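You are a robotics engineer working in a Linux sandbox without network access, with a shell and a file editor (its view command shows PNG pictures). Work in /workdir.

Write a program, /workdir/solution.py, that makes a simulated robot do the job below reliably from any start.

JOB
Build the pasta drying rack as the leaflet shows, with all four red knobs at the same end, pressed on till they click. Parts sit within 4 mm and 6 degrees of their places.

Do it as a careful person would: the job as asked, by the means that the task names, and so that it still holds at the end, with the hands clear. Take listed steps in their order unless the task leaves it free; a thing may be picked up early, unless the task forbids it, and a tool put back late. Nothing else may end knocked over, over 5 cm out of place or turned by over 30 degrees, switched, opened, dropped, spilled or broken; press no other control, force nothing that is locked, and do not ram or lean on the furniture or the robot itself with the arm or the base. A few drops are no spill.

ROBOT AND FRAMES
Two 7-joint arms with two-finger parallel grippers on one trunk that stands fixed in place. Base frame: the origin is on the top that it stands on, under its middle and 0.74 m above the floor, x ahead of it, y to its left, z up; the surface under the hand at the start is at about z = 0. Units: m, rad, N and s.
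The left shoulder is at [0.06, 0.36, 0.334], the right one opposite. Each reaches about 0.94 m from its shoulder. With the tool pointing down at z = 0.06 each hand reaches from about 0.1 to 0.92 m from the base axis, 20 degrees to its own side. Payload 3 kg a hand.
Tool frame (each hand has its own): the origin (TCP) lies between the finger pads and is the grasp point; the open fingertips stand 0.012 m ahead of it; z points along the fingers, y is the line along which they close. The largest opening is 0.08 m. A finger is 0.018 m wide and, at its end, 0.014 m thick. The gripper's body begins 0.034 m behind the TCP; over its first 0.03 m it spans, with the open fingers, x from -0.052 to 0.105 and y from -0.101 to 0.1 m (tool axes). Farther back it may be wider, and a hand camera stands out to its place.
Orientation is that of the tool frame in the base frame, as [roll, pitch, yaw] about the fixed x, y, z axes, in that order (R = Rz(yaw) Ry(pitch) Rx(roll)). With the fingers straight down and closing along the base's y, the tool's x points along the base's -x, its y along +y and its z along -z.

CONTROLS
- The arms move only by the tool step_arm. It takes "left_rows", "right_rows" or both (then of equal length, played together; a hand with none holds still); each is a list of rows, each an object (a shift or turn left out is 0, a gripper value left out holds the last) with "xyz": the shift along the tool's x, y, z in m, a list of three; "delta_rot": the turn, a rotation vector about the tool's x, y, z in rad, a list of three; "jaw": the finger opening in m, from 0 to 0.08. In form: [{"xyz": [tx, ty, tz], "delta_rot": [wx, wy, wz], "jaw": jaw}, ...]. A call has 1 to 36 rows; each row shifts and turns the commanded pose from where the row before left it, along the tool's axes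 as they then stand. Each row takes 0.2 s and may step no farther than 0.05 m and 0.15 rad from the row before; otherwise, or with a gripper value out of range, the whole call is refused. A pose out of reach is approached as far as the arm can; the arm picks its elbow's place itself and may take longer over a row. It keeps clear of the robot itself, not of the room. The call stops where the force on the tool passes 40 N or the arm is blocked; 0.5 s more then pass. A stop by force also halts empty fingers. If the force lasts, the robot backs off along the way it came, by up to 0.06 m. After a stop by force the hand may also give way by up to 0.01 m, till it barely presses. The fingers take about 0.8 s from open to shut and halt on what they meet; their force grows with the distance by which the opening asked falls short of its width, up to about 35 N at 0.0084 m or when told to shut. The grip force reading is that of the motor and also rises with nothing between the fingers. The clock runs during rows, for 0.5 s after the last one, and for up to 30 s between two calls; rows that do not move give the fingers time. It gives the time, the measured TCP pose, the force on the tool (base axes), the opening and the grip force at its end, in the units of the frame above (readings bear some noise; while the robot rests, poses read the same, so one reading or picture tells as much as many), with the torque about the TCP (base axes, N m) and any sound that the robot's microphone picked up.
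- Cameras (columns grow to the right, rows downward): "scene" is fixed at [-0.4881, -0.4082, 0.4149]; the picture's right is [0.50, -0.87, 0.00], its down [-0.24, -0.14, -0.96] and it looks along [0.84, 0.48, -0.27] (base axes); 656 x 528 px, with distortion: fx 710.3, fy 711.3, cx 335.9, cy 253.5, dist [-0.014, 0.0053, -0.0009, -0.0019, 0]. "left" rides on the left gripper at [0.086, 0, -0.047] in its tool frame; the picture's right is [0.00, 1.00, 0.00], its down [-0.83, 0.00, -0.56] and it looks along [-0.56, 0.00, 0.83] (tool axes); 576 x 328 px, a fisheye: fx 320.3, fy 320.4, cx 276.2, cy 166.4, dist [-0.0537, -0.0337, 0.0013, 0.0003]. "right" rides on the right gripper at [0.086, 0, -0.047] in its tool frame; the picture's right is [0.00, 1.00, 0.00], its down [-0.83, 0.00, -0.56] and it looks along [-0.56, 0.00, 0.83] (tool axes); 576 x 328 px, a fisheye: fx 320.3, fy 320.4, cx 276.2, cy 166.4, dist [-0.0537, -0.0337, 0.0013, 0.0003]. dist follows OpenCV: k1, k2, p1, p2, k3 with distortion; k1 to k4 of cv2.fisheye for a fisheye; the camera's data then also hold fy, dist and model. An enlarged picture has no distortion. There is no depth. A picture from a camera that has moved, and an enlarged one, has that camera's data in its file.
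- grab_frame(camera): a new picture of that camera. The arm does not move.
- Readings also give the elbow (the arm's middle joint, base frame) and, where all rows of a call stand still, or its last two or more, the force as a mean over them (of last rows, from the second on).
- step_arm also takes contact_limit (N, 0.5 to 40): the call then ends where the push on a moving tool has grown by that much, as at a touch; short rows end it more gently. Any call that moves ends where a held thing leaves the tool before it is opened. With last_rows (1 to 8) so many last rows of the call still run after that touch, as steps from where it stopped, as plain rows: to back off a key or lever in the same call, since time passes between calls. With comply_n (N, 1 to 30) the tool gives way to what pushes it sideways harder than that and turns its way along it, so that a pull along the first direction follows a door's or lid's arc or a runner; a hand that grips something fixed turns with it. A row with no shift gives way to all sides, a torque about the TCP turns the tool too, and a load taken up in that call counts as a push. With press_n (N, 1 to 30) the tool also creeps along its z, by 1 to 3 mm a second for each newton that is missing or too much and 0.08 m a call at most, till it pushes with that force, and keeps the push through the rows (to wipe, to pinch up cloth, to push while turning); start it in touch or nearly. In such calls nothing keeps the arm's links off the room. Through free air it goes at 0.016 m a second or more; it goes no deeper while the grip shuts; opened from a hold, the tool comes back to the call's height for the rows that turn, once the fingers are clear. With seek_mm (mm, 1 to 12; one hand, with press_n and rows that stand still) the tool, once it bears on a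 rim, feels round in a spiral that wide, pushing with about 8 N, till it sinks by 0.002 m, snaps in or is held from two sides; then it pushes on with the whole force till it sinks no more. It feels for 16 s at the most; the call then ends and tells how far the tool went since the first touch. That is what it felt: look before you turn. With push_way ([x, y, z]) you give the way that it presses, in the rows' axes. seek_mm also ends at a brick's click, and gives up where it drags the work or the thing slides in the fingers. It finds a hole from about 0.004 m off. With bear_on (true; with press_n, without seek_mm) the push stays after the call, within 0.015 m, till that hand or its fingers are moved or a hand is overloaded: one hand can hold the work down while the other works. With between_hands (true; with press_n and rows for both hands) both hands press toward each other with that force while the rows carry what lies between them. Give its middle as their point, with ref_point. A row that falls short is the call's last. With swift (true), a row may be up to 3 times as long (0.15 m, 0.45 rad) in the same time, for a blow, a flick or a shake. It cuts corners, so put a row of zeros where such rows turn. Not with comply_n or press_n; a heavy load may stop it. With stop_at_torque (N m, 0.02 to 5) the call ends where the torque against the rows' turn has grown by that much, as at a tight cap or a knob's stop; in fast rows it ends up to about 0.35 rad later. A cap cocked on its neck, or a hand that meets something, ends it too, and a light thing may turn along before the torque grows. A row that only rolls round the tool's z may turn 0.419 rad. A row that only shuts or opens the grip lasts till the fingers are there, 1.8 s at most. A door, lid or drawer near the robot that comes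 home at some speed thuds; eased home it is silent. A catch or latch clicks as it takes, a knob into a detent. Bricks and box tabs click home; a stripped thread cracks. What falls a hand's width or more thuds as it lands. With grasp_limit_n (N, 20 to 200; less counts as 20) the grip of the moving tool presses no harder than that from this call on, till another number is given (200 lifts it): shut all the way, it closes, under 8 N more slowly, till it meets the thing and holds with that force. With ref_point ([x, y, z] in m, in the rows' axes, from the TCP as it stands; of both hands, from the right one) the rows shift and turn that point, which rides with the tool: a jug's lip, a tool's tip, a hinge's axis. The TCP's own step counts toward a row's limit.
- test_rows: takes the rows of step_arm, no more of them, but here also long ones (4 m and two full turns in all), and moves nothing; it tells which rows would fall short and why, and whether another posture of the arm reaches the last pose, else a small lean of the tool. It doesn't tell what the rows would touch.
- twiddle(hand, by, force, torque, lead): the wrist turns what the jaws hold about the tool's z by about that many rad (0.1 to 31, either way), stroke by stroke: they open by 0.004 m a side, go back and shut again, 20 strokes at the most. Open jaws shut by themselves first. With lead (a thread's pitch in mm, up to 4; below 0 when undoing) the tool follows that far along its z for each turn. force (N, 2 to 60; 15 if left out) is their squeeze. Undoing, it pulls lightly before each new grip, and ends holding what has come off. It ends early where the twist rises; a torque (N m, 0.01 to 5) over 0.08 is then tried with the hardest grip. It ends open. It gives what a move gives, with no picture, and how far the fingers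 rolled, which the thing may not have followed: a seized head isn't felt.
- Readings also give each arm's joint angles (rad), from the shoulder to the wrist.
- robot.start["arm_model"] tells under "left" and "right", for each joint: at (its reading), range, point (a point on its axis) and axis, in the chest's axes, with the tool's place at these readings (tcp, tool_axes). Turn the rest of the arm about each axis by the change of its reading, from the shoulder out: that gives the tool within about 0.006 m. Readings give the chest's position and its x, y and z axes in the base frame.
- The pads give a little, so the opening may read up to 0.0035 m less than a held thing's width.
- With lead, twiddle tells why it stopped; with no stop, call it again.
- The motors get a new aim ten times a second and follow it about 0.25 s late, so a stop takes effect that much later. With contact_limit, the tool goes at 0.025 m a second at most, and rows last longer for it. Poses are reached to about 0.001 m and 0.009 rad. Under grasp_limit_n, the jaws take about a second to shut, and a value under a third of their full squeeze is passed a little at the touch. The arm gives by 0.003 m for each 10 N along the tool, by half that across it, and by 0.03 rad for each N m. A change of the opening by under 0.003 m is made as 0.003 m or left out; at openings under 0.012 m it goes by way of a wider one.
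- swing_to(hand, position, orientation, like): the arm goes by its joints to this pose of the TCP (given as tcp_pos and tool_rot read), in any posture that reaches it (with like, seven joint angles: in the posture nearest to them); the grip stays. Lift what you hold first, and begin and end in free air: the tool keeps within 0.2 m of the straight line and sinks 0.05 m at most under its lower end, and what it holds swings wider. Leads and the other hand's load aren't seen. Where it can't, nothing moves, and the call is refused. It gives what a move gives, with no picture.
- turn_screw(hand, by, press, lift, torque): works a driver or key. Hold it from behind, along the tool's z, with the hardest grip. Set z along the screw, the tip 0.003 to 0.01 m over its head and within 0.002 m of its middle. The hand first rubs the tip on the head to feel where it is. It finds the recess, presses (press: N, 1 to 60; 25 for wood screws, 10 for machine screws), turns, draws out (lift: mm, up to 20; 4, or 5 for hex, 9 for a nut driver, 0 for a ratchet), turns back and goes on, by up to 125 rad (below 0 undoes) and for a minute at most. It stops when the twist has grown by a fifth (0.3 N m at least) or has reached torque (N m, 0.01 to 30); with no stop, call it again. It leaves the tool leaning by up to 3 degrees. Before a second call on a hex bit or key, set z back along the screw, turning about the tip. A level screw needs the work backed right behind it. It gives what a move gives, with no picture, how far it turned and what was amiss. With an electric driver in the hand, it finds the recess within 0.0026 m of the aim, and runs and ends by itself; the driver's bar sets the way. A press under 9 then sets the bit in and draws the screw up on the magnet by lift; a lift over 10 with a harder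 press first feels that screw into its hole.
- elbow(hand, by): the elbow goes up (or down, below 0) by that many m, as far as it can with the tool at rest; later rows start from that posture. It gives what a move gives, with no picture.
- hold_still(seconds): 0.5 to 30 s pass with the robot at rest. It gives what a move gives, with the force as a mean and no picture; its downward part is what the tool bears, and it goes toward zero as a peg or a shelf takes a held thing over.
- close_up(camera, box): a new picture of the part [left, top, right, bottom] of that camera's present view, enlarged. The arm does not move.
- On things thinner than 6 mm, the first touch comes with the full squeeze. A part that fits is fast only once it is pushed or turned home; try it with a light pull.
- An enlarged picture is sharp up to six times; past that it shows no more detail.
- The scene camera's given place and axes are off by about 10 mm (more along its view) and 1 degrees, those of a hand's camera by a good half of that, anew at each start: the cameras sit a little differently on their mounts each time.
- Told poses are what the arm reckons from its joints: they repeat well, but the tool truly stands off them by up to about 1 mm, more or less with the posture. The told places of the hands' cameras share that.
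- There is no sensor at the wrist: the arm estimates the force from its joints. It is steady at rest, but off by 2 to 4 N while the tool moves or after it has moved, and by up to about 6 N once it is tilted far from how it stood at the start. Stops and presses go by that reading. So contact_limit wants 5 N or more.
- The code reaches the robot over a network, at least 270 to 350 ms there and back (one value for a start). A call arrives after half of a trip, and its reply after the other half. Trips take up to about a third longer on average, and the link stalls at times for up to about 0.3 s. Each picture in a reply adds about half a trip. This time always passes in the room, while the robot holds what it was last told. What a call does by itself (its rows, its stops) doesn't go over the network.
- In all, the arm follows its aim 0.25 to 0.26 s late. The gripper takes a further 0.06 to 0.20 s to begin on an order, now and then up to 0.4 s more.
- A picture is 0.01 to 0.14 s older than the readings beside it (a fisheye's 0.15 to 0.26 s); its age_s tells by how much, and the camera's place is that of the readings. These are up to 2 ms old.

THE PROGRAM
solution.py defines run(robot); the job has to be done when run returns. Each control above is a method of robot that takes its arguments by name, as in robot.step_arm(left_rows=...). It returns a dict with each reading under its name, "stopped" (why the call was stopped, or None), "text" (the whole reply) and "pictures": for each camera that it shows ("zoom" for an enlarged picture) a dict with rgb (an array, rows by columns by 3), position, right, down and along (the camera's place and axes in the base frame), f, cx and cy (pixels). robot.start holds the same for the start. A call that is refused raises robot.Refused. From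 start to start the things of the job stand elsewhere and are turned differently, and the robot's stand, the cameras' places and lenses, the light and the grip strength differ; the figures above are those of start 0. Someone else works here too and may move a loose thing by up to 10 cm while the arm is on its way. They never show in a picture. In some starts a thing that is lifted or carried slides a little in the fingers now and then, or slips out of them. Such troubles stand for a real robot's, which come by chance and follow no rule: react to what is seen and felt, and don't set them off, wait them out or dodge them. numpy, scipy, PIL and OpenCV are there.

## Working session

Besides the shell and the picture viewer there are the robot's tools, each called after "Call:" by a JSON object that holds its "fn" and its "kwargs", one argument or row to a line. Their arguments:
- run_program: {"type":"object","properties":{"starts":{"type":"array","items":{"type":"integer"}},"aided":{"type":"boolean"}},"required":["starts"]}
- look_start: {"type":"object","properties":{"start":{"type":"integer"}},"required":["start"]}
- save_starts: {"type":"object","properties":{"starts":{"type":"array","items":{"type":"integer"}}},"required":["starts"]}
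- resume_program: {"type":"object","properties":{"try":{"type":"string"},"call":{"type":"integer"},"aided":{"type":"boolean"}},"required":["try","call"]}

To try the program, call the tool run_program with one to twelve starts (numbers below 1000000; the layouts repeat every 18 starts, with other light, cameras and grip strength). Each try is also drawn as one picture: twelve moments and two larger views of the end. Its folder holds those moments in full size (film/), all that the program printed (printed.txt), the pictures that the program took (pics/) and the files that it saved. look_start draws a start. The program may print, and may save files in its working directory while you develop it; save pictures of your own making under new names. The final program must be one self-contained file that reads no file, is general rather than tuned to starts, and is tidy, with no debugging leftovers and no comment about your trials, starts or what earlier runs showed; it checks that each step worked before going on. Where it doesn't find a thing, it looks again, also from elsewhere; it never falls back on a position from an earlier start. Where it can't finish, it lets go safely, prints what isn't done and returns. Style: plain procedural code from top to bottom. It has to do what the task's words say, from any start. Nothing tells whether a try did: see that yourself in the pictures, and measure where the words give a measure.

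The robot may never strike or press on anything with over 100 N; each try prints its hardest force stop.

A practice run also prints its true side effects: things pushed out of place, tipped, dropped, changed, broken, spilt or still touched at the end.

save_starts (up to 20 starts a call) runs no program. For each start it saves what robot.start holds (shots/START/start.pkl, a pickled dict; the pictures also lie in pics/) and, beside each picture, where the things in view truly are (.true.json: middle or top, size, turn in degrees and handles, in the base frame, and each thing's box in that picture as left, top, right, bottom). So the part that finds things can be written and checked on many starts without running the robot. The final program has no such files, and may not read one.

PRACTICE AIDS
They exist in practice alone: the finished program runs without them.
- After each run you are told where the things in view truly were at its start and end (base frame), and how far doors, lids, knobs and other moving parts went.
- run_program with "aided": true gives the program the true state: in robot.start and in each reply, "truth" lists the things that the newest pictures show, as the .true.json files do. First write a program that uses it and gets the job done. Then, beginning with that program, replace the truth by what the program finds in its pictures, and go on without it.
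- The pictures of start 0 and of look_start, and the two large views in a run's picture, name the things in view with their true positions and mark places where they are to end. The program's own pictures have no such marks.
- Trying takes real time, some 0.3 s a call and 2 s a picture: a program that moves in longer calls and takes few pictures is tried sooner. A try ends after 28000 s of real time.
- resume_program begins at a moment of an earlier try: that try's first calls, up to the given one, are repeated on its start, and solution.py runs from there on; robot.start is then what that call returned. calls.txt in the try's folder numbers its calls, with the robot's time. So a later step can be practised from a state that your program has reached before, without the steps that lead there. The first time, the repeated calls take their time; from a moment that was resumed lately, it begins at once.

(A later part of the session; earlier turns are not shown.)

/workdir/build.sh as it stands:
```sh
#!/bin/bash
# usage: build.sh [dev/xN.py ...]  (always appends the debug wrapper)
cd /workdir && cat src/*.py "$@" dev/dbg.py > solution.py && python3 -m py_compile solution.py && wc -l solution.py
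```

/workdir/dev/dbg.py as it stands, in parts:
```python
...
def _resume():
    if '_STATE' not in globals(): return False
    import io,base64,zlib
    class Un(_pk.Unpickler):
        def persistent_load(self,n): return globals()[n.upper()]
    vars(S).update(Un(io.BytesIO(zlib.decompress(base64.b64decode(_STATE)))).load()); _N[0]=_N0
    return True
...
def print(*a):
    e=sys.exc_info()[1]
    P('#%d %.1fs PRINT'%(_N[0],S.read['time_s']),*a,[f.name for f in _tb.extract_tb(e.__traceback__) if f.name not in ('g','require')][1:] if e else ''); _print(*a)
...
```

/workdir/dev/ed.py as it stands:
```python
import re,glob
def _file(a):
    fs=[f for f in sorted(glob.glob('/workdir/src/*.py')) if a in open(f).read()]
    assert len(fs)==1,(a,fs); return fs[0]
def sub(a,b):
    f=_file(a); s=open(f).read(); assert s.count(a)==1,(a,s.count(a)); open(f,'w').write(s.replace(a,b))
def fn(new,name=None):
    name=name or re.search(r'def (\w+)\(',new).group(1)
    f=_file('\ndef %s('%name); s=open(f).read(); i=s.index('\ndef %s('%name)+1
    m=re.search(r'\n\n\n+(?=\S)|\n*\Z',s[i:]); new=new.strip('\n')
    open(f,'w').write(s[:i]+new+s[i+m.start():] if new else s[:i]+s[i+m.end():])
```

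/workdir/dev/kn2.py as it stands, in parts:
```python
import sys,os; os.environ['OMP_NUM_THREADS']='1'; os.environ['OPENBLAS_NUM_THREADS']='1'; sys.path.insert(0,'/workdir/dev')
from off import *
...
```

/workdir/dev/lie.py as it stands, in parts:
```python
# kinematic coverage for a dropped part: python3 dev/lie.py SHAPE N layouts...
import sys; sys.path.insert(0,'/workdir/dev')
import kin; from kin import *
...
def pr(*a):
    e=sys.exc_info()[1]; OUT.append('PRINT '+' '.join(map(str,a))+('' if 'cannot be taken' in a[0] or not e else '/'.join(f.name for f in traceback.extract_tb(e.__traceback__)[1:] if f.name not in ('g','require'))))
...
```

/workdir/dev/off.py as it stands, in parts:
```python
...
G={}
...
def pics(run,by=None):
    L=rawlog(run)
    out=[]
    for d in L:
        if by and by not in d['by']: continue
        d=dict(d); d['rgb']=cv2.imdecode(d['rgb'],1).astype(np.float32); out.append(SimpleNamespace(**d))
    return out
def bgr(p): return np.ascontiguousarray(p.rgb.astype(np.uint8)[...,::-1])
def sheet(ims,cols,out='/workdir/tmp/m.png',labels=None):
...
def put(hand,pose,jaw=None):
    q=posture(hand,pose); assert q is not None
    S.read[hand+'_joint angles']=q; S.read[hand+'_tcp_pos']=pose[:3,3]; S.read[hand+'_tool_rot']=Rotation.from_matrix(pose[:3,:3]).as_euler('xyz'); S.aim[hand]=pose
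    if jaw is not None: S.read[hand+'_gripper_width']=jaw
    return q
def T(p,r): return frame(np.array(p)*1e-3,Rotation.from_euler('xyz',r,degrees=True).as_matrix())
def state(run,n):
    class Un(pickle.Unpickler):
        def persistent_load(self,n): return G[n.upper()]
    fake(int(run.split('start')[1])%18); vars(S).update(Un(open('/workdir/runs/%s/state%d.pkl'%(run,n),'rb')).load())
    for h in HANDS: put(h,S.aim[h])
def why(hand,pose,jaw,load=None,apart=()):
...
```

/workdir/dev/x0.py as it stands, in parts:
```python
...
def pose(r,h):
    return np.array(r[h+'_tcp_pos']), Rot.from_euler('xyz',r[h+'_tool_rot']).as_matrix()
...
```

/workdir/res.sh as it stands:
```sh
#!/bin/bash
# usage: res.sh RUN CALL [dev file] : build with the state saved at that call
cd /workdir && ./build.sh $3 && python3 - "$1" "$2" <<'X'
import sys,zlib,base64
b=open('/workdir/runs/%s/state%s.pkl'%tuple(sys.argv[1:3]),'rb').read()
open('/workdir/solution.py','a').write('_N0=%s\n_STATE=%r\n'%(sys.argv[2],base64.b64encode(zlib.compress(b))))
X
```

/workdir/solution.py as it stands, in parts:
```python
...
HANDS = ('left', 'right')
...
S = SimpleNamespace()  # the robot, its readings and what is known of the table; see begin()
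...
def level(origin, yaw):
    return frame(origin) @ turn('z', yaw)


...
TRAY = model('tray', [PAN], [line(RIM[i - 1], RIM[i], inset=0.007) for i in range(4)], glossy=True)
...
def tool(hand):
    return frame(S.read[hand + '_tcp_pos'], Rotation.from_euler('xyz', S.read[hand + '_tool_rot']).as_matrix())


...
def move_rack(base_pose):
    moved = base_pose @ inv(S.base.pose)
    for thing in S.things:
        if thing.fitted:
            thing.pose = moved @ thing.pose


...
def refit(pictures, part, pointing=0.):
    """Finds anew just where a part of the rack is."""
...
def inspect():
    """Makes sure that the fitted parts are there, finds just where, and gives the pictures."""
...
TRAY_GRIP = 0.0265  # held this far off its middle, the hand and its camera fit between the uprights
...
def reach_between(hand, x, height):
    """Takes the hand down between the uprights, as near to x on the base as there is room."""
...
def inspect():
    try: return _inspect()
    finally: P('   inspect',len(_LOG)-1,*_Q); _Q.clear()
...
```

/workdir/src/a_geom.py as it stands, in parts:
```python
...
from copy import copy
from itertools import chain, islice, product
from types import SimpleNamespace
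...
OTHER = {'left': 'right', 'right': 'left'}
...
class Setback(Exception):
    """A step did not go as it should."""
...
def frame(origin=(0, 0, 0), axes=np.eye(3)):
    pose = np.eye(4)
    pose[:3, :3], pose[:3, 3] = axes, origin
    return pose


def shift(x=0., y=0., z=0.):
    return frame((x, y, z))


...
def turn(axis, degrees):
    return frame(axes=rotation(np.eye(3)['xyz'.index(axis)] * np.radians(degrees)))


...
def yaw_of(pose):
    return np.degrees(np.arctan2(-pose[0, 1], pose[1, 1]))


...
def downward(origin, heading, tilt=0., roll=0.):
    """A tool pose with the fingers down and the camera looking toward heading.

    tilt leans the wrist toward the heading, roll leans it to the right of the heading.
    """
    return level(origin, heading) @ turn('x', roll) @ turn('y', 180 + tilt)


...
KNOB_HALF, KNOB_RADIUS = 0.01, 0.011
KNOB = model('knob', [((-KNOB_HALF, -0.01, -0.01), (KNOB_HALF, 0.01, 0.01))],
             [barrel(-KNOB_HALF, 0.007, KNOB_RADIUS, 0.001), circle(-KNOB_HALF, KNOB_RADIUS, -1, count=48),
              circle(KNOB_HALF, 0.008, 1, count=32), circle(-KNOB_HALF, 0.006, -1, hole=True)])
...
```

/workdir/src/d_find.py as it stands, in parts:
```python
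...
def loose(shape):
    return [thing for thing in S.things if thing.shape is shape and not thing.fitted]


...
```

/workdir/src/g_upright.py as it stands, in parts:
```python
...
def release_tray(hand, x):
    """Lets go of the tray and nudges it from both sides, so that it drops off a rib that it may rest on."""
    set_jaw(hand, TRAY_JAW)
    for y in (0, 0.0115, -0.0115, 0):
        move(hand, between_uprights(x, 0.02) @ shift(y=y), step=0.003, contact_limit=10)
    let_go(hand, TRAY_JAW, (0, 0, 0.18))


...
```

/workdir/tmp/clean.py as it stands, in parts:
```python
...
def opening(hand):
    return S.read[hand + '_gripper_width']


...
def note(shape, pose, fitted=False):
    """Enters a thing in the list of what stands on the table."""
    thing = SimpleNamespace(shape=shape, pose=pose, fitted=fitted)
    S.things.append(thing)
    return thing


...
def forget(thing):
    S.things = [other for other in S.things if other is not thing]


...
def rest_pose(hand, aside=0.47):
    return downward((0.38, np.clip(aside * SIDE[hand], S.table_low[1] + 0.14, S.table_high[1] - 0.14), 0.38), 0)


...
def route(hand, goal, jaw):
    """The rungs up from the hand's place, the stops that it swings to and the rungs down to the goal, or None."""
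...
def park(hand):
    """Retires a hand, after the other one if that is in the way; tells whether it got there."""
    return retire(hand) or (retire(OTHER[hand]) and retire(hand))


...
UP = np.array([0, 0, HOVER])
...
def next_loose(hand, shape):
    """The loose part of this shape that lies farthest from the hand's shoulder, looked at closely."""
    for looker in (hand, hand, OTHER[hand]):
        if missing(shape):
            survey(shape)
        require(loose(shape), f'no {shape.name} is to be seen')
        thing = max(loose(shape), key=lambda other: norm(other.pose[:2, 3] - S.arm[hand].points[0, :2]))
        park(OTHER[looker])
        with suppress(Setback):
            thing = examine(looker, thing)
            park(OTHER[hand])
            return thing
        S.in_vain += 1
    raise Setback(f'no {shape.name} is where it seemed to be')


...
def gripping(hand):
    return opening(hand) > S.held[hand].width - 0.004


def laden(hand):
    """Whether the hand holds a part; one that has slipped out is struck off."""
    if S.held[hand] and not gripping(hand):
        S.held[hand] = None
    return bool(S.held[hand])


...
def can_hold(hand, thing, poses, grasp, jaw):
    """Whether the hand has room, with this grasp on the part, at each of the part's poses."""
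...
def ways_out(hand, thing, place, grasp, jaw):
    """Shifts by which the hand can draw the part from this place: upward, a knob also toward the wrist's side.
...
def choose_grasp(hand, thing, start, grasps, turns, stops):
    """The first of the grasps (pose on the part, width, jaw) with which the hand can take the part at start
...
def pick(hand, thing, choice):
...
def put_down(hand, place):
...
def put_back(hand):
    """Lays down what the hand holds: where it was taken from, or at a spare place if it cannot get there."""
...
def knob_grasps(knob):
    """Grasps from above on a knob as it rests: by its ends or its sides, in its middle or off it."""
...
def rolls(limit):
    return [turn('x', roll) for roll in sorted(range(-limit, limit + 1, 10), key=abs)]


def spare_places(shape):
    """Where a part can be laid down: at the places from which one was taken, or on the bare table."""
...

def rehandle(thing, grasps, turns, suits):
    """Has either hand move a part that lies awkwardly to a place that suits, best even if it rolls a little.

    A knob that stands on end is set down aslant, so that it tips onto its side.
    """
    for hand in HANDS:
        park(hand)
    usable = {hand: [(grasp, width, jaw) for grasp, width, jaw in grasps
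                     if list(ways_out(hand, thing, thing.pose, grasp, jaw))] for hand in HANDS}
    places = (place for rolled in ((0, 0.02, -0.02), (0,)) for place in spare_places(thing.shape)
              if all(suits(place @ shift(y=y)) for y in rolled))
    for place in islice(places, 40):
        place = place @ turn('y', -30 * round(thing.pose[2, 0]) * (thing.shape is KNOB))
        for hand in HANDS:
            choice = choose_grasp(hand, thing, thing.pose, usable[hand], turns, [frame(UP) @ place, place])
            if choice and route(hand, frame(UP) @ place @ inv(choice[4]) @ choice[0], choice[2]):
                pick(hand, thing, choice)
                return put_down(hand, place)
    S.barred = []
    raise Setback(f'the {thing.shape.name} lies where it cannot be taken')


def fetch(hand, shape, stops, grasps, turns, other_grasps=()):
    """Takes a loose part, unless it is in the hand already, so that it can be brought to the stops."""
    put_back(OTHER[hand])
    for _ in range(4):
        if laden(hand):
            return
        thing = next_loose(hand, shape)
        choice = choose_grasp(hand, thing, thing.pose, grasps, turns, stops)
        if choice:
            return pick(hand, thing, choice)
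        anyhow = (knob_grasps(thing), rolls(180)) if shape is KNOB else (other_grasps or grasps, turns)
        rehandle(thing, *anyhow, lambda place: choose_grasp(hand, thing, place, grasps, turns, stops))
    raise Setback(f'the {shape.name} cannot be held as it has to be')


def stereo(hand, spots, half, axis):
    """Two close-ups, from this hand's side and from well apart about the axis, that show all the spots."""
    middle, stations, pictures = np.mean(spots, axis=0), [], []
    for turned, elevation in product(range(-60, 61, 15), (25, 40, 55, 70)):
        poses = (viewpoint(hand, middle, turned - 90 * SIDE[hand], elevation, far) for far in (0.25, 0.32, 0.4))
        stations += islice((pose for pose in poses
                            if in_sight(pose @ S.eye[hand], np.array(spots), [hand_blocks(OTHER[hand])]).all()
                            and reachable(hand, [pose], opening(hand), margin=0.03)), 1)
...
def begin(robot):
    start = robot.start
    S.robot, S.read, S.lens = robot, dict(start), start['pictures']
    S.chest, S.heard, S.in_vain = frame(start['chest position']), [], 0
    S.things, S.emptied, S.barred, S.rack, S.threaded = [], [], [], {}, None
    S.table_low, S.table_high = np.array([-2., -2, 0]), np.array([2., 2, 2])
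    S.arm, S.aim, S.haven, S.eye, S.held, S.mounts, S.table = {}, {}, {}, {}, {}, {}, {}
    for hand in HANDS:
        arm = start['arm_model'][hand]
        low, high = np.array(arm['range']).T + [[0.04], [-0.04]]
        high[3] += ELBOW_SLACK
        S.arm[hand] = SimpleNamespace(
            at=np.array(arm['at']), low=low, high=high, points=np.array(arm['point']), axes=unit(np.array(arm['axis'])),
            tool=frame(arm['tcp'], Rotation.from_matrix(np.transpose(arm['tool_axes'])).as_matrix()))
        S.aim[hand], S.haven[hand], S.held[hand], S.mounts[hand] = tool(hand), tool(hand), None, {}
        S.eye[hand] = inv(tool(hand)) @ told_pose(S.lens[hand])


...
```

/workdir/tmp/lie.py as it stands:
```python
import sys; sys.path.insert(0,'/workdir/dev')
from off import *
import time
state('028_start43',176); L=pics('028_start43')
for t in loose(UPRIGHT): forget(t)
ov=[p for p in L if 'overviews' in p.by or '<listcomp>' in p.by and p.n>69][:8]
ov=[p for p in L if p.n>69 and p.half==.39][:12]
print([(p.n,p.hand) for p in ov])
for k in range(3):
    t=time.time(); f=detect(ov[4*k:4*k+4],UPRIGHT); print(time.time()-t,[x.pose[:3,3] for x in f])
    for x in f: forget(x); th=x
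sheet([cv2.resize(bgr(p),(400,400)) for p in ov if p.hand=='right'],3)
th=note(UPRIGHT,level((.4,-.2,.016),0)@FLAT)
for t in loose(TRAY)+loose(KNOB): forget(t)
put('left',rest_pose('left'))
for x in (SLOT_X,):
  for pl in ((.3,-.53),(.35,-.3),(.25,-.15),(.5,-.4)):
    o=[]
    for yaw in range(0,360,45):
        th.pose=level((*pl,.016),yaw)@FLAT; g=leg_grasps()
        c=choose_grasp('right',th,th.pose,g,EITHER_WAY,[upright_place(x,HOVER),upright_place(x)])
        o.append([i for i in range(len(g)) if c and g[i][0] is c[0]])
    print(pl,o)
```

Call:
{"fn": "resume_program", "kwargs": {
  "try": "046_start190",
  "call": 599,
  "aided": true
}}

```text
start 190: the program ran to its end; ended at 1751 s after 122 calls; force stops 0; side effects: none; picture: runs/049_start190/film.png
truly, at the start (base frame, m): pasta rack base middle [0.136, 0.159, 0.019], turned 180.0 degrees; flour tray middle [0.354, -0.048, 0.018], turned -121.0 degrees; rack upright middle [0.271, -0.214, 0.094], turned -89.0 degrees; rack upright middle [0.272, -0.279, 0.094], turned -89.0 degrees; drying rod middle [0.194, 0.472, 0.027], turned -175.0 degrees; drying rod middle [0.244, 0.477, 0.027], turned -175.0 degrees; drying rod middle [0.295, 0.481, 0.027], turned -175.0 degrees; drying rod middle [0.344, 0.485, 0.027], turned 5.0 degrees; rod knob middle [0.183, -0.071, 0.021], turned 1.0 degrees; rod knob middle [0.184, -0.131, 0.021], turned 1.0 degrees; rod knob middle [0.243, -0.07, 0.021], turned 1.0 degrees; rod knob middle [0.244, -0.13, 0.021], turned 1.0 degrees; pasta rack leaflet middle [0.553, 0.433, 0.133], turned -90.0 degrees; rod board middle [0.269, 0.479, 0.014], turned -85.0 degrees; upright board middle [0.27, -0.169, 0.015], turned -89.0 degrees
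truly, at the end (base frame, m): pasta rack base middle [0.365, 0.1, 0.019], turned -107.0 degrees; flour tray middle [0.365, 0.098, 0.04], turned -106.0 degrees; rack upright middle [0.391, 0.186, 0.094], turned 73.0 degrees; rack upright middle [0.34, 0.014, 0.094], turned -106.0 degrees; drying rod middle [0.462, 0.209, 0.007], turned -153.0 degrees; drying rod middle [0.401, 0.137, 0.154], turned 140.0 degrees; drying rod middle [0.364, 0.171, 0.157], turned 140.0 degrees; drying rod middle [0.324, 0.193, 0.159], turned 166.0 degrees; rod knob middle [0.181, -0.076, 0.021], turned -2.0 degrees; rod knob middle [0.181, -0.135, 0.021], turned 0.0 degrees; rod knob middle [0.2, -0.103, 0.021], turned 131.0 degrees; rod knob middle [0.208, -0.129, 0.021], turned -173.0 degrees; pasta rack leaflet middle [0.554, 0.433, 0.133], turned -90.0 degrees; gingham napkin middle [0.276, -0.468, 0.021], its own corners [[0.241, -0.417, 0.0], [0.187, -0.488, 0.0], [0.387, -0.566, 0.0], [0.347, -0.399, 0.0]], 32% lying open; rod board middle [0.269, 0.479, 0.014], turned -85.0 degrees
Setback: the base is not where it was.
Setback: the rod is not where it was.
Setback: the rod is not where it was.
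Setback: the rod is not where it was.
Setback: the rod is not where it was.
Setback: the rod is not where it was.
Setback: the rod is not where it was.
Setback: the rod is not where it was.
Setback: the rod is not where it was.
Giving up, as 9 tries have failed. Not done: knob 1, knob 2, knob 3, knob 4, truing up.
```

```bash
cd /workdir && ./t 049_start190 "> fit_knob" 70 170 "inspect\|lay_fingers\|step_arm"
```

```text
== 049_start190
#522 1408.9s > fit_knob [-0.066]
#530 1422.5s > find_rack []
#545 1465.0s > find_rack []
#559 1505.9s > find_rack []
#573 1545.7s > find_rack []
#587 1585.9s > find_rack []
#601 1626.1s > find_rack []
#615 1667.5s > find_rack []
#629 1707.2s > find_rack []
#643 1747.0s PRINT Giving up,as 9 tries have failed. Not done: knob 1,knob 2,knob 3,knob 4,truing up. ['attempt','attempt']
real 346 cpu 99 pics 34
```

```bash
cd /workdir && ls runs/049_start190/film; python3 - <<'X'
import sys; sys.path.insert(0,'dev')
from off import *
fs=sorted(glob.glob('runs/049_start190/film/*.png'))
sheet([cv2.resize(cv2.imread(f),(420,338),interpolation=cv2.INTER_AREA) for f in fs[:3]+fs[5:8]],3,labels=[f.split('/')[-1] for f in fs[:3]+fs[5:8]])
X
```

```text
00_0s.png
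01_40s.png
02_124s.png
03_180s.png
04_273s.png
05_407s.png
06_625s.png
07_861s.png
08_1063s.png
09_1242s.png
10_1531s.png
11_1751s.png
```

View /workdir/tmp/m.png

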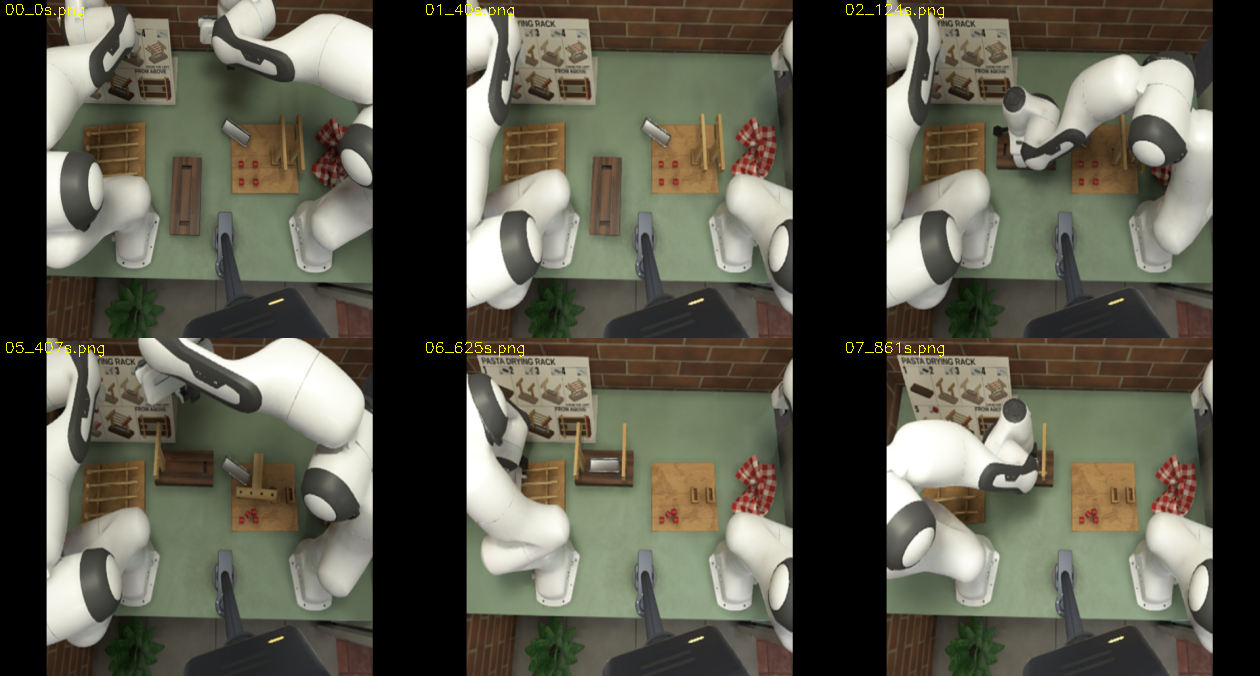

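```bash
cd /workdir && python3 - <<'X'
import sys; sys.path.insert(0,'dev')
from off import *
fs=sorted(glob.glob('runs/049_start190/film/*.png'))
sheet([cv2.resize(cv2.imread(f),(420,338),interpolation=cv2.INTER_AREA) for f in fs[8:10]]+[cv2.resize(bgr(pics('049_start190')[0]),(338,338))],3,labels=[f.split('/')[-1] for f in fs[8:10]]+['first own'])
X
grep -n close_up runs/046_start190/calls.txt | awk '{print NR":"$1":"$2}' | sed -n 55,75p | tr '\n' ' '
```

```text
55:192:192:509.2 56:197:197:521.4 57:199:199:527.0 58:202:202:531.3 59:216:216:567.5 60:220:220:575.6 61:224:224:587.3 62:228:228:595.3 63:232:232:605.3 64:234:234:612.4 65:237:237:621.1 66:245:245:638.1 67:247:247:642.9 68:254:254:652.6 69:256:256:654.8 70:267:267:680.8 71:269:269:686.1 72:274:274:698.6 73:279:279:709.7 74:282:282:717.3 75:289:289:726.9 
```

View /workdir/tmp/m.png

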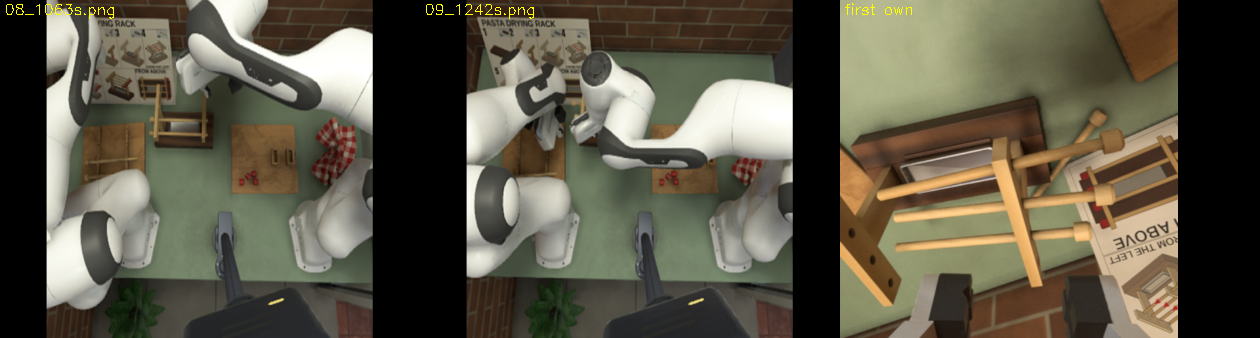

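```bash
cd /workdir && ./res.sh 047_start190 140; cat >> solution.py <<'X'
_b2=begin
def begin(robot):
    _b2(robot)
    for h in HANDS: S.aim[h]=S.haven[h]=tool(h)
    move_rack(level((.358,.172,.032),-91))
X
```

```text
1853 solution.py
```

Call:
{"fn": "resume_program", "kwargs": {
  "try": "046_start190",
  "call": 192,
  "aided": true
}}

```text
start 190: the program ran to its end; ended at 2684 s after 831 calls; force stops 0; side effects: none; picture: runs/050_start190/film.png
truly, at the start (base frame, m): pasta rack base middle [0.136, 0.159, 0.019], turned 180.0 degrees; flour tray middle [0.354, -0.048, 0.018], turned -121.0 degrees; rack upright middle [0.271, -0.214, 0.094], turned -89.0 degrees; rack upright middle [0.272, -0.279, 0.094], turned -89.0 degrees; drying rod middle [0.194, 0.472, 0.027], turned -175.0 degrees; drying rod middle [0.244, 0.477, 0.027], turned -175.0 degrees; drying rod middle [0.295, 0.481, 0.027], turned -175.0 degrees; drying rod middle [0.344, 0.485, 0.027], turned 5.0 degrees; rod knob middle [0.183, -0.071, 0.021], turned 1.0 degrees; rod knob middle [0.184, -0.131, 0.021], turned 1.0 degrees; rod knob middle [0.243, -0.07, 0.021], turned 1.0 degrees; rod knob middle [0.244, -0.13, 0.021], turned 1.0 degrees; pasta rack leaflet middle [0.553, 0.433, 0.133], turned -90.0 degrees; rod board middle [0.269, 0.479, 0.014], turned -85.0 degrees; upright board middle [0.27, -0.169, 0.015], turned -89.0 degrees
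truly, at the end (base frame, m): pasta rack base middle [0.359, 0.175, 0.019], turned -90.0 degrees; flour tray middle [0.354, -0.048, 0.018], turned -121.0 degrees; rack upright middle [0.359, 0.265, 0.094], turned 90.0 degrees; rack upright middle [0.359, 0.086, 0.094], turned -90.0 degrees; drying rod middle [0.425, 0.181, 0.159], turned 180.0 degrees; drying rod middle [0.381, 0.184, 0.159], turned -180.0 degrees; drying rod middle [0.337, 0.177, 0.159], turned 180.0 degrees; drying rod middle [0.293, 0.177, 0.159], turned 180.0 degrees; rod knob middle [0.336, 0.068, 0.159], turned 0.0 degrees; rod knob middle [0.183, -0.131, 0.021], turned 1.0 degrees; rod knob middle [0.293, 0.067, 0.159], turned 0.0 degrees; rod knob middle [0.283, 0.181, 0.011], turned 157.0 degrees; pasta rack leaflet middle [0.553, 0.433, 0.133], turned -90.0 degrees; gingham napkin middle [0.276, -0.468, 0.021], its own corners [[0.241, -0.417, 0.0], [0.187, -0.488, 0.0], [0.387, -0.566, 0.0], [0.347, -0.399, 0.0]], 32% lying open; rod board middle [0.269, 0.479, 0.014], turned -85.0 degrees
Setback: the rod slipped out of the fingers.
Setback: the knob slipped out of the fingers.
Setback: the knob lies where it cannot be taken.
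Setback: the knob lies where it cannot be taken.
Setback: the knob lies where it cannot be taken.
Setback: the knob lies where it cannot be taken.
Setback: the knob lies where it cannot be taken.
Setback: the knob lies where it cannot be taken.
Setback: the knob lies where it cannot be taken.
Setback: the knob lies where it cannot be taken.
Giving up, as 9 tries have failed. Not done: knob 3, knob 4, truing up.
```

```bash
cd /workdir && ./t 050_start190 "> fit_tray" 16 170;  ./t 050_start190 "> fit_knob" 60 170 "inspect\|lay_fingers\|step_arm\|locate"
```

```text
== 050_start190
== 050_start190
#525 1330.1s > fit_knob [-0.066]
 best knob [75,76] T[203.0,-97.7,20.3][-0.1,-0.1,42.5] d [-0. -0.1 -0.4 -1.6 -0.6 -0.5] q 0.97
#542 1375.6s > pick [right,knobT[203.1,-97.7,20.3][0.0,-0.1,42.5],[T[0.0,7.0,7.5][-179.9,-20.0,90.0],0.021,0.029,[0.0,0
 best knob [78] T[203.7,-97.7,20.4][0.0,-0.1,42.3] d [-0. -0.1 0. -0. -0. -1. ] q 0.90
#549 1392.8s > put_down [right,T[140.0,160.0,11.0][0.0,0.0,-90.0]]
 best knob [79,80] T[139.4,159.9,10.7][0.0,0.1,-89.8] d [0.2 -0.3 0.4 0.8 1.3 0.2] q 0.96
#565 1436.7s > pick [right,knobT[139.4,159.9,10.7][0.0,0.3,-89.7],[T[2.0,0.0,8.0][180.0,0.0,-0.0],0.022,0.0265,[0.0,0.0
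 best knob [81] T[138.9,159.7,10.7][0.0,0.3,-89.7] d [0. -0. 0. 0. 0. -0.2] q 0.99
 best knob [82,83] T[291.9,20.1,157.0][0.1,0.1,-90.4] d [-0.9 -0.6 -1.9 -0. 0.1 0.3] q 0.73
 steer True [0.8,0.1,-0.2] [-2.1 0.2 -1.5]
#601 1502.1s > fit_knob [-0.022]
 best knob [86,87] T[183.2,-71.3,20.4][0.0,0.2,-90.8] d [-0. 0. 0.1 0.6 3.8 1.1] q 0.84
#614 1534.0s > pick [right,knobT[183.2,-71.3,20.4][0.0,0.3,-90.7],[T[2.0,0.0,8.0][180.0,0.0,-0.0],0.022,0.0265,[0.0,0.0
 best knob [88] T[182.9,-70.7,20.5][0.0,0.3,-90.6] d [0. 0. 0. 0. 0.1 0.3] q 0.97
 best knob [89,90] T[336.9,19.0,161.1][-0.1,-0.3,-90.4] d [-0.4 0.1 1.5 0. -10.4 -0.2] q 0.73
 steer True [-0.1,-0.6,0.3] [-0.8 1.2 -1. ]
#653 1604.6s > fit_knob [0.022]
 best knob [93,94] T[211.3,-122.9,20.6][-0.1,0.1,-82.5] d [0. 0.1 -0.1 -1. 0.4 0.7] q 0.86
#666 1643.0s > pick [right,knobT[211.3,-122.9,20.5][0.0,0.1,-82.5],[T[-0.0,0.0,7.5][-179.9,-20.0,-90.0],0.021,0.029,[0.
 best knob [95] T[211.4,-123.5,20.7][0.0,0.1,-82.4] d [0. -0. 0.1 0. -0. 0.7] q 0.97
#672 1665.0s > put_down [right,T[138.9,159.7,10.7][0.0,0.3,-89.7]]
 #675 1670.5s move [right,T[138.3,159.7,68.4][179.6,-19.8,-179.7]] -> False
 #675 1670.5s travel [right,T[138.3,159.7,68.4][179.6,-19.8,-179.7]] -> False
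#675 1670.5s PRINT Setback: the knob slipped out of the fingers. ['fit_knob','slip_knob_on','fetch','rehandle','put_down','carry','check_grip']
#677 1672.6s > find_rack []
#694 1713.2s > fit_knob [0.022]
#702 1732.9s > survey [knob]
 best knob [106,107] T[283.7,181.9,10.8][0.0,0.1,-112.8] d [-0.1 -0. -0. 0.2 1.8 3.6] q 0.87
#724 1796.9s PRINT Setback: the knob lies where it cannot be taken. ['fit_knob','slip_knob_on','fetch','rehandle']
#726 1829.8s > find_rack []
#740 1864.7s > fit_knob [0.022]
 best knob [115,116] T[283.5,181.6,10.7][0.0,0.1,-112.8] d [-0.2 -0.1 0.2 0.3 2. 1.7] q 0.91
#759 1917.5s PRINT Setback: the knob lies where it cannot be taken. ['fit_knob','slip_knob_on','fetch','rehandle']
#761 1950.4s > find_rack []
#775 1985.9s > fit_knob [0.022]
 best knob [124,125] T[283.7,181.9,11.1][0.0,0.1,-112.8] d [-0.1 0. 0.6 0.3 2.2 4.6] q 0.88
#794 2042.5s PRINT Setback: the knob lies where it cannot be taken. ['fit_knob','slip_knob_on','fetch','rehandle']
#796 2074.6s > find_rack []
#810 2111.6s > fit_knob [0.022]
 best knob [133,134] T[283.7,181.9,10.7][0.0,0.1,-112.9] d [-0.1 0. 0.2 0.3 2. 2.4] q 0.91
#829 2166.5s PRINT Setback: the knob lies where it cannot be taken. ['fit_knob','slip_knob_on','fetch','rehandle']
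#831 2199.3s > find_rack []
#845 2236.9s > fit_knob [0.022]
 best knob [142,143] T[283.7,181.9,10.9][0.0,0.1,-112.8] d [-0.2 0.1 0.5 0.2 2.7 3.3] q 0.92
#864 2291.8s PRINT Setback: the knob lies where it cannot be taken. ['fit_knob','slip_knob_on','fetch','rehandle']
#866 2324.0s > find_rack []
#880 2358.3s > fit_knob [0.022]
 best knob [151,152] T[283.7,181.9,10.9][0.0,0.1,-112.9] d [-0.2 -0. 0.4 0.3 1.9 7.3] q 0.87
#899 2411.6s PRINT Setback: the knob lies where it cannot be taken. ['fit_knob','slip_knob_on','fetch','rehandle']
#901 2444.4s > find_rack []
#915 2479.3s > fit_knob [0.022]
 best knob [160,161] T[283.9,182.0,10.9][0.0,0.1,-112.8] d [-0.1 0.1 0.1 0.3 2.6 2.7] q 0.88
#934 2533.0s PRINT Setback: the knob lies where it cannot be taken. ['fit_knob','slip_knob_on','fetch','rehandle']
#936 2565.2s > find_rack []
#950 2599.8s > fit_knob [0.022]
 best knob [169,170] T[283.7,181.9,11.2][0.0,0.1,-112.9] d [-0.1 -0.2 0.3 0.3 1.8 3.4] q 0.89
#969 2651.3s PRINT Setback: the knob lies where it cannot be taken. ['fit_knob','slip_knob_on','fetch','rehandle']
#971 2683.4s PRINT Giving up,as 9 tries have failed. Not done: knob 3,knob 4,truing up. ['attempt','attempt']
real 2577 cpu 864 pics 172
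```

```bash
cd /workdir && cat dev/lie.py | head -60; cat > tmp/k.py <<'X'
import sys; sys.path.insert(0,'/workdir/dev')
from off import *
import time
state('050_start190',653)
for t in loose(KNOB):
    if t.pose[0,3]>.2: forget(t)
k=note(KNOB,T((283.7,181.9,10.8),(0,0,-112.8)))
for h in HANDS: put(h,rest_pose(h),.03)
for h in HANDS:
    gs=knob_grasps(k); n=0
    for g,w,j in gs:
        ok=can_hold(h,k,[k.pose],g,j); wo=list(ways_out(h,k,k.pose,g,j))
        p=k.pose@g
        if p[0,2]>.3 and abs(p[1,1])>.7: print(h,np.rint(p[:3,3]*1e3),p[:3,2].round(2),'camx %.1f'%p[0,0],ok,len(wo),why(h,p,j,apart=[k]))
X
python3 tmp/k.py | cut -c1-210
```

```text
# kinematic coverage for a dropped part: python3 dev/lie.py SHAPE N layouts...
import sys; sys.path.insert(0,'/workdir/dev')
import kin; from kin import *
import copy as cp, warnings; warnings.simplefilter('ignore'); G['guesses']=lambda *a:[]
NAME,N=sys.argv[1],int(sys.argv[2]); SHP=SH[NAME]
def height(p):
    for P_,a,b,h in ((S.base.pose,.125,.06,.032),(kin.CUR[1],.14,.12,.01),(kin.CUR[2],.135,.11,.01)):
        l=abs(apply(inv(P_),(*p[:2],0)))
        if l[0]<a and l[1]<b: return h
    return 0
_re=G['rehandle']; WHY=[None]
def rehandle_(thing,grasps,turns,suits):
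    try: return _re(thing,grasps,turns,suits)
    except Setback:
        us={h:[g for g in grasps if list(G['ways_out'](h,thing,thing.pose,g[0],g[2]))] for h in HANDS}
        pl=list(G['spare_places'](thing.shape)); su=list(islice(filter(suits,pl),30))
        if os.environ.get('WHY'):
            print(np.rint(apply(inv(S.base.pose)@thing.pose,SHP.middle)*1e3),np.rint(apply(thing.pose,SHP.middle)*1e3),len(S.barred),OUT)
            for g in grasps[::int(os.environ['WHY'])]: print('  ',np.rint(g[0][:3,3]*1e3),eul(g[0]),[why(h,thing.pose@g[0],g[2],apart=[thing]) for h in HANDS])
        WHY[0]='us%d/%d pl%d su%d'%(len(us['left']),len(us['right']),len(pl),len(su)); raise
G['rehandle']=rehandle_
def pr(*a):
    e=sys.exc_info()[1]; OUT.append('PRINT '+' '.join(map(str,a))+('' if 'cannot be taken' in a[0] or not e else '/'.join(f.name for f in traceback.extract_tb(e.__traceback__)[1:] if f.name not in ('g','require'))))
G['print']=pr
def one(k):
    kin.CUR=layout(k); kin.TRUE=list(kin.CUR[0]); r=Robot(k); G['begin'](r); rng=np.random.default_rng(k); t=time.time()
    steps=[('look_around',),('set_base',),('fit_upright',-SLOT_X),('fit_upright',SLOT_X),('fit_tray',)]+[('fit_rod',y) for y in HOLES]+[('fit_knob',y) for y in HOLES]
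    n={'upright':2+k%2,'tray':4,'rod':5+k%4,'knob':9+k%4}[NAME]
    for s in steps[:n]: G[s[0]](*s[1:])
    for h in HANDS: G['park'](h)
    keep={id(v):v for v in [*SH.values(),r,S.lens]}; saved=cp.deepcopy((vars(S),kin.TRUE),dict(keep)); res=[]
    for i in range(N):
        d,kin.TRUE=cp.deepcopy(saved,dict(keep)); vars(S).update(d); OUT.clear(); WHY[0]=''
        hand='left' if NAME=='rod' else 'right'
        th=max(loose(SHP),key=lambda o:norm(o.pose[:2,3]-S.arm[hand].points[0,:2])); forget(th); S.emptied.append(th)
        kin.TRUE[:]=[(s,p) for s,p in kin.TRUE if not(s is SHP and norm(p[:3,3]-th.pose[:3,3])<.003)]
        goal=apply(S.base.pose,{'upright':(steps[n][-1],0,0),'tray':(0,0,0),'rod':(-.23,steps[n][-1],0),'knob':(.156,steps[n][-1],0)}[NAME])
        for _ in range(999):
            a=apply(th.pose,SHP.middle); c=a+(goal-a)*min(1,rng.uniform(0,1.4))+rng.normal(0,.07 if NAME=='knob' else .05,3)
            lie={'upright':shift(0,.046,.006)@FLAT,'tray':frame(),'rod':shift(-.095,0,.0093)@turn('y',1.2),'knob':shift(z=.011)@turn('y',rng.choice([0,0,0,90,-90]))}[NAME]
            p=level((*c[:2],0),rng.uniform(0,360))@lie; p=shift(z=max(height(q) for q in apply(p,SHP.skin)))@p
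            into,half=placed_blocks([(o.shape.blocks,o.pose) for o in S.things])
            hit=lambda p:(half-abs(in_blocks(into,apply(p,np.vstack([SHP.skin,SHP.core]))))).min(2).max()>0
            for dz in np.arange(.03,-.001,-.002):
                if hit(shift(z=dz)@p): p=shift(z=dz+.002)@p; break
            if vacant(SHP,p) and (half-abs(in_blocks(into,apply(p,SHP.skin)))).min(2).max()<0: break
        kin.TRUE.append((SHP,p)); note(SHP,p)
        for o in loose(SHP)[:-1]: o.fitted=True
        try: G['attempt'](G[steps[n][0]],*steps[n][1:],tries=2); res.append('ok'+'P'*sum(o.startswith('PUT') for o in OUT)+''.join('(%s)'%o[15:40] for o in OUT if o.startswith('PRINT')))
        except Setback: res.append('FAIL%s%s%s'%(np.rint(apply(inv(S.base.pose)@p,SHP.middle)*1e3).astype(int).tolist(),eul(inv(S.base.pose)@p),[o[15:] for o in OUT if o.startswith('PRINT')][0])+str(WHY[0]))
    return '%d %.0fs %s'%(k,time.time()-t,' '.join(res).replace(', ',',').replace('lies where it cannot be taken','UNTAKEABLE'))
if __name__=='__main__':
    from multiprocessing import Pool
    with Pool(2,maxtasksperchild=1) as p:
        for o in p.imap(one,[int(a) for a in sys.argv[3:]]): print(o,flush=True)
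left [284. 182.  18.] [ 0.32 -0.13 -0.94] camx 0.9 False 0 no posture
left [277. 185.  18.] [ 0.32 -0.13 -0.94] camx 0.9 False 0 no posture
left [290. 179.  18.] [ 0.32 -0.13 -0.94] camx 0.9 False 0 no posture
left [284. 182.  25.] [ 0.32 -0.13 -0.94] camx 0.9 False 0 no posture
left [284. 182.  18.] [ 0.32 -0.13 -0.94] camx -0.9 False 0 no posture
left [290. 179.  18.] [ 0.32 -0.13 -0.94] camx -0.9 False 0 no posture
left [277. 185.  18.] [ 0.32 -0.13 -0.94] camx -0.9 False 0 no posture
left [284. 182.  25.] [ 0.32 -0.13 -0.94] camx -0.9 False 0 no posture
left [284. 182.  18.] [ 0.46 -0.19 -0.87] camx 0.8 False 0 no posture
left [277. 185.  18.] [ 0.46 -0.19 -0.87] camx 0.8 False 0 no posture
left [290. 179.  18.] [ 0.46 -0.19 -0.87] camx 0.8 False 0 no posture
left [284. 182.  25.] [ 0.46 -0.19 -0.87] camx 0.8 False 0 no posture
left [284. 182.  18.] [ 0.59 -0.25 -0.77] camx 0.7 False 0 no posture
left [277. 185.  18.] [ 0.59 -0.25 -0.77] camx 0.7 False 0 no posture
left [290. 179.  18.] [ 0.59 -0.25 -0.77] camx 0.7 False 0 no posture
left [284. 182.  25.] [ 0.59 -0.25 -0.77] camx 0.7 False 0 no posture
right [284. 182.  18.] [ 0.32 -0.13 -0.94] camx 0.9 False 0 {'to_things': (-6.3, [11, 883], (38, 930)), 'to_bounds': (4.9, [849, 5], (930, 6))}
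right [277. 185.  18.] [ 0.32 -0.13 -0.94] camx 0.9 False 0 {'to_things': (-3.9, [12, 756], (38, 930)), 'to_bounds': (4.9, [849, 5], (930, 6))}
right [290. 179.  18.] [ 0.32 -0.13 -0.94] camx 0.9 False 0 {'to_things': (-11.2, [11, 883], (38, 930)), 'to_bounds': (4.9, [849, 5], (930, 6))}
right [284. 182.  25.] [ 0.32 -0.13 -0.94] camx 0.9 False 0 {'to_things': (-6.3, [11, 883], (38, 930)), 'to_bounds': (11.4, [849, 5], (930, 6))}
right [284. 182.  18.] [ 0.32 -0.13 -0.94] camx -0.9 False 0 {'to_things': (-6.3, [11, 849], (38, 930)), 'to_mast': (19.7, [914], (930,)), 'to_bounds': (4.9, [883, 5], (930, 6))}
right [290. 179.  18.] [ 0.32 -0.13 -0.94] camx -0.9 False 0 {'to_things': (-11.2, [11, 849], (38, 930)), 'to_bounds': (4.9, [883, 5], (930, 6))}
right [277. 185.  18.] [ 0.32 -0.13 -0.94] camx -0.9 False 0 {'to_things': (-3.9, [12, 610], (38, 930)), 'to_mast': (17.9, [914], (930,)), 'to_bounds': (4.9, [883, 5], (930, 6))}
right [284. 182.  25.] [ 0.32 -0.13 -0.94] camx -0.9 False 0 {'to_things': (-6.3, [11, 849], (38, 930)), 'to_bounds': (11.4, [883, 5], (930, 6))}
right [284. 182.  18.] [ 0.46 -0.19 -0.87] camx 0.8 False 0 {'to_things': (-7.2, [11, 883], (38, 930)), 'to_other': (4.0, [5, 929], (35, 930)), 'to_bounds': (4.3, [849, 5], (930, 6))}
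right [277. 185.  18.] [ 0.46 -0.19 -0.87] camx 0.8 False 0 {'to_things': (-3.1, [12, 790], (38, 930)), 'to_other': (-0.9, [5, 929], (35, 930)), 'to_bounds': (4.3, [849, 5], (930, 6))}
right [290. 179.  18.] [ 0.46 -0.19 -0.87] camx 0.8 False 0 {'to_things': (-13.4, [11, 883], (38, 930)), 'to_other': (9.2, [5, 929], (35, 930)), 'to_bounds': (4.3, [849, 5], (930, 6))}
right [284. 182.  25.] [ 0.46 -0.19 -0.87] camx 0.8 False 0 {'to_things': (-7.2, [11, 883], (38, 930)), 'to_other': (-0.2, [5, 929], (35, 930)), 'to_bounds': (10.8, [849, 5], (930, 6))}
right [284. 182.  18.] [ 0.59 -0.25 -0.77] camx 0.7 False 0 {'to_things': (-7.9, [11, 883], (38, 930)), 'to_other': (-13.0, [2, 929], (35, 930)), 'to_bounds': (4.1, [849, 5], (930, 6))}
right [277. 185.  18.] [ 0.59 -0.25 -0.77] camx 0.7 False 0 {'to_things': (-1.4, [11, 883], (38, 930)), 'to_other': (-18.6, [2, 929], (35, 930)), 'to_bounds': (4.1, [849, 5], (930, 6))}
right [290. 179.  18.] [ 0.59 -0.25 -0.77] camx 0.7 False 0 {'to_things': (-14.3, [11, 883], (38, 930)), 'to_other': (-7.3, [2, 929], (35, 930)), 'to_bounds': (4.1, [849, 5], (930, 6))}
right [284. 182.  25.] [ 0.59 -0.25 -0.77] camx 0.7 False 0 {'to_things': (-7.9, [11, 883], (38, 930)), 'to_other': (-12.0, [2, 929], (35, 930)), 'to_bounds': (10.6, [849, 5], (930, 6))}
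```

```bash
cd /workdir && python3 - <<'X'
import sys; sys.path.insert(0,'dev')
from ed import *
fn('''
def knob_grasps(knob, skew):
    """Grasps from above on a knob as it rests: by its ends or its sides, askew by so much, in its middle or off it."""
    plumb = inv(knob.pose) @ level(knob.pose[:3, 3], yaw_of(knob.pose) + skew)
    on_end = abs(knob.pose[2, 0]) > 0.5
    headings = range(0, 360, 30) if on_end else (90, -90, 0, 180)
    spots = [((off, 0, 0.0075), heading) for off in (0, 0.007, -0.007) for heading in headings]
    extra = 0 if on_end else 0.0001 * abs(skew)
    return [(plumb @ turn('z', heading) @ downward(spot, 0, tilt), KNOB_HALF + KNOB_RADIUS + extra, 0.029 + 2 * extra)
            for tilt in (0, 20, -20, 30, 40) for spot, heading in spots + [((0, 0, 0.014), h) for h in (90, -90)]]
''')
fn('''
def rehandle(thing, grasps, turns, suits):
    """Has either hand move a part that lies awkwardly to a place that suits, best even if it rolls a little.

    A knob that stands on end is set down aslant, so that it tips onto its side. Tells whether there was a way.
    """
    for hand in HANDS:
        park(hand)
    usable = {hand: [(grasp, width, jaw) for grasp, width, jaw in grasps
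                     if list(ways_out(hand, thing, thing.pose, grasp, jaw))] for hand in HANDS}
    places = (place for rolled in ((0, 0.02, -0.02), (0,)) for place in spare_places(thing.shape)
              if all(suits(place @ shift(y=y)) for y in rolled))
    for place in islice(places, 40 * any(usable.values())):
        place = place @ turn('y', -30 * round(thing.pose[2, 0]) * (thing.shape is KNOB))
        for hand in HANDS:
            choice = choose_grasp(hand, thing, thing.pose, usable[hand], turns, [frame(UP) @ place, place])
            if choice and route(hand, frame(UP) @ place @ inv(choice[4]) @ choice[0], choice[2]):
                pick(hand, thing, choice)
                put_down(hand, place)
                return True
    return False
''')
fn('''
def fetch(hand, shape, stops, grasps, turns, other_grasps=()):
    """Takes a loose part, unless it is in the hand already, so that it can be brought to the stops."""
    put_back(OTHER[hand])
    for _ in range(4):
        if laden(hand):
            return
        thing = next_loose(hand, shape)
        suits = partial(choose_grasp, hand, thing, grasps=grasps, turns=turns, stops=stops)
        choice = suits(thing.pose)
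        if choice:
            return pick(hand, thing, choice)
        if shape is KNOB:
            moved = any(rehandle(thing, knob_grasps(thing, skew), rolls(180), suits) for skew in (0, 20, -20, 35, -35))
        else:
            moved = rehandle(thing, other_grasps, turns, suits)
        if not moved:
            S.barred = []
            S.shunned.append(thing.pose[:3, 3])
            raise Setback(f'the {shape.name} lies where it cannot be taken')
    raise Setback(f'the {shape.name} cannot be held as it has to be')
''')
sub('''looked at closely."""
    for looker''','''looked at closely.

    One that could not be taken before is left till last.
    """
    def rank(other):
        place = other.pose[:3, 3]
        return norm((place - S.arm[hand].points[0])[:2]) - sum(norm(place - old) < 0.01 for old in S.shunned)

    for looker''')
sub("key=lambda other: norm(other.pose[:2, 3] - S.arm[hand].points[0, :2]))","key=rank)")
sub("S.things, S.emptied, S.barred, S.rack, S.threaded = [], [], [], {}, None","S.things, S.emptied, S.barred, S.shunned, S.rack, S.threaded = [], [], [], [], {}, None")
sub("from itertools","from functools import partial\nfrom itertools")
sub("return opening(hand) > S.held[hand].width - 0.004","return opening(hand) > 0.6 * S.held[hand].width")
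X
sed -i 's/^    vars(S).update(Un(io.BytesIO/    S.shunned=[]; vars(S).update(Un(io.BytesIO/' dev/dbg.py
python3 - <<'X'
s=open('/workdir/dev/lie.py').read()
i=s.index("_re=G['rehandle']"); j=s.index("def pr(")
open('/workdir/dev/lie.py','w').write(s[:i]+"WHY=['']\n"+s[j:])
X
cat > tmp/k.py <<'X'
import sys; sys.path.insert(0,'/workdir/dev')
from off import *
import time
state('050_start190',653)
for t in loose(KNOB):
    if t.pose[0,3]>.2: forget(t)
for h in HANDS: put(h,rest_pose(h),.03)
for y in (60,120,182,240,290):
  o=[]
  for yaw in range(-90,-181,-11):
    a=np.radians(yaw); k=note(KNOB,T((298.5-11*abs(np.sin(a))-10*abs(np.cos(a)),y,10.8),(0,0,yaw)))
    o.append('/'.join(str(sum(bool(list(ways_out(h,k,k.pose,g,j))) for h in HANDS for s in ss for g,w,j in knob_grasps(k,s))) for ss in ((0,),(20,-20),(35,-35)))); forget(k)
  print(y,o,flush=True)
X
timeout 570 python3 tmp/k.py
```

```text
60 ['0/0/0', '0/0/0', '0/0/0', '0/0/0', '0/0/0', '0/0/0', '0/0/0', '0/0/0', '0/0/0']
120 ['4/0/0', '3/4/0', '0/7/2', '0/1/6', '0/0/9', '0/2/8', '0/4/3', '0/5/0', '4/0/0']
182 ['1/0/0', '0/4/0', '0/1/3', '0/0/3', '0/0/4', '0/2/3', '0/2/0', '0/0/0', '2/0/0']
240 ['0/0/0', '0/0/0', '0/0/0', '0/0/0', '0/0/0', '0/0/0', '0/0/0', '0/0/0', '0/0/0']
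290 ['0/0/0', '0/0/0', '0/0/0', '0/0/0', '0/0/0', '0/0/0', '0/0/0', '0/0/0', '0/0/0']
```

```bash
cd /workdir && cat > tmp/k.py <<'X'
import sys,os; os.environ['OMP_NUM_THREADS']='1'; os.environ['OPENBLAS_NUM_THREADS']='1'; sys.path.insert(0,'/workdir/dev')
from off import *
from collections import Counter
state('050_start190',653)
for t in loose(KNOB):
    if t.pose[0,3]>.2: forget(t)
for h in HANDS: put(h,rest_pose(h),.03)
def one(y):
  o=[]
  for yaw in (-90,-112,-135,-160):
    a=np.radians(yaw); k=note(KNOB,T((298.5-11*abs(np.sin(a))-10*abs(np.cos(a)),y,10.8),(0,0,yaw))); c=set()
    for s,hd in product((0,20,-20,35,-35),(0,90,180,270)):
        if abs(np.cos(np.radians(yaw+s+hd)))<.85: continue
        for tilt,roll,off in product((-27,-24,-20,-12,20,30,40,50),(0,12,-12),(.007,-.007)):
            if off*np.cos(np.radians(yaw+s+hd))>0 or tilt*off<0: continue
            g=turn('z',s+hd)@downward((off,0,.0075),0,tilt,roll)
            for h in HANDS:
                if list(ways_out(h,k,k.pose,g,.029+.0002*abs(s))): c.add('%s%d/%d'%(h[0],tilt,roll))
    forget(k); o.append(sorted(c))
  return y,o
from multiprocessing import Pool
with Pool(2) as p:
    for r in p.imap(one,(60,90,120,182,240,290)): print(str(r).replace("'",""),flush=True)
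X
timeout 570 python3 tmp/k.py
```

```text
(60, [[], [], [], []])
(90, [[], [], [], []])
(120, [[l30/0, l40/0, r30/0, r40/0], [l20/0, l30/0, l40/0, r-20/0, r20/0, r30/0, r40/0], [l30/0, l40/0, r-20/0, r30/0, r40/0], [l30/0, l40/0, r30/0, r40/0]])
(182, [[r40/0], [l30/0, l40/0, r40/0], [l30/0, l40/0, r30/0, r40/0], [r40/0]])
(240, [[], [], [], []])
(290, [[], [], [], []])
```

```bash
cd /workdir && cat > dev/xt.py <<'X'

def fit_tray():
    for h in HANDS: S.aim[h]=S.haven[h]=tool(h)
    for t in loose(TRAY): forget(t)
    tray = note(TRAY, S.base.pose)
    refit(inspect(), tray)
    _FLIM[0]=0
    reach_between('right',-TRAY_GRIP,.023)
    release_tray('right',-TRAY_GRIP)
    _FLIM[0]=9
    refit(inspect(), tray)
X
./res.sh 047_start194 138 dev/xt.py && echo "_LAST=5" >> solution.py
```

```text
1881 solution.py
```

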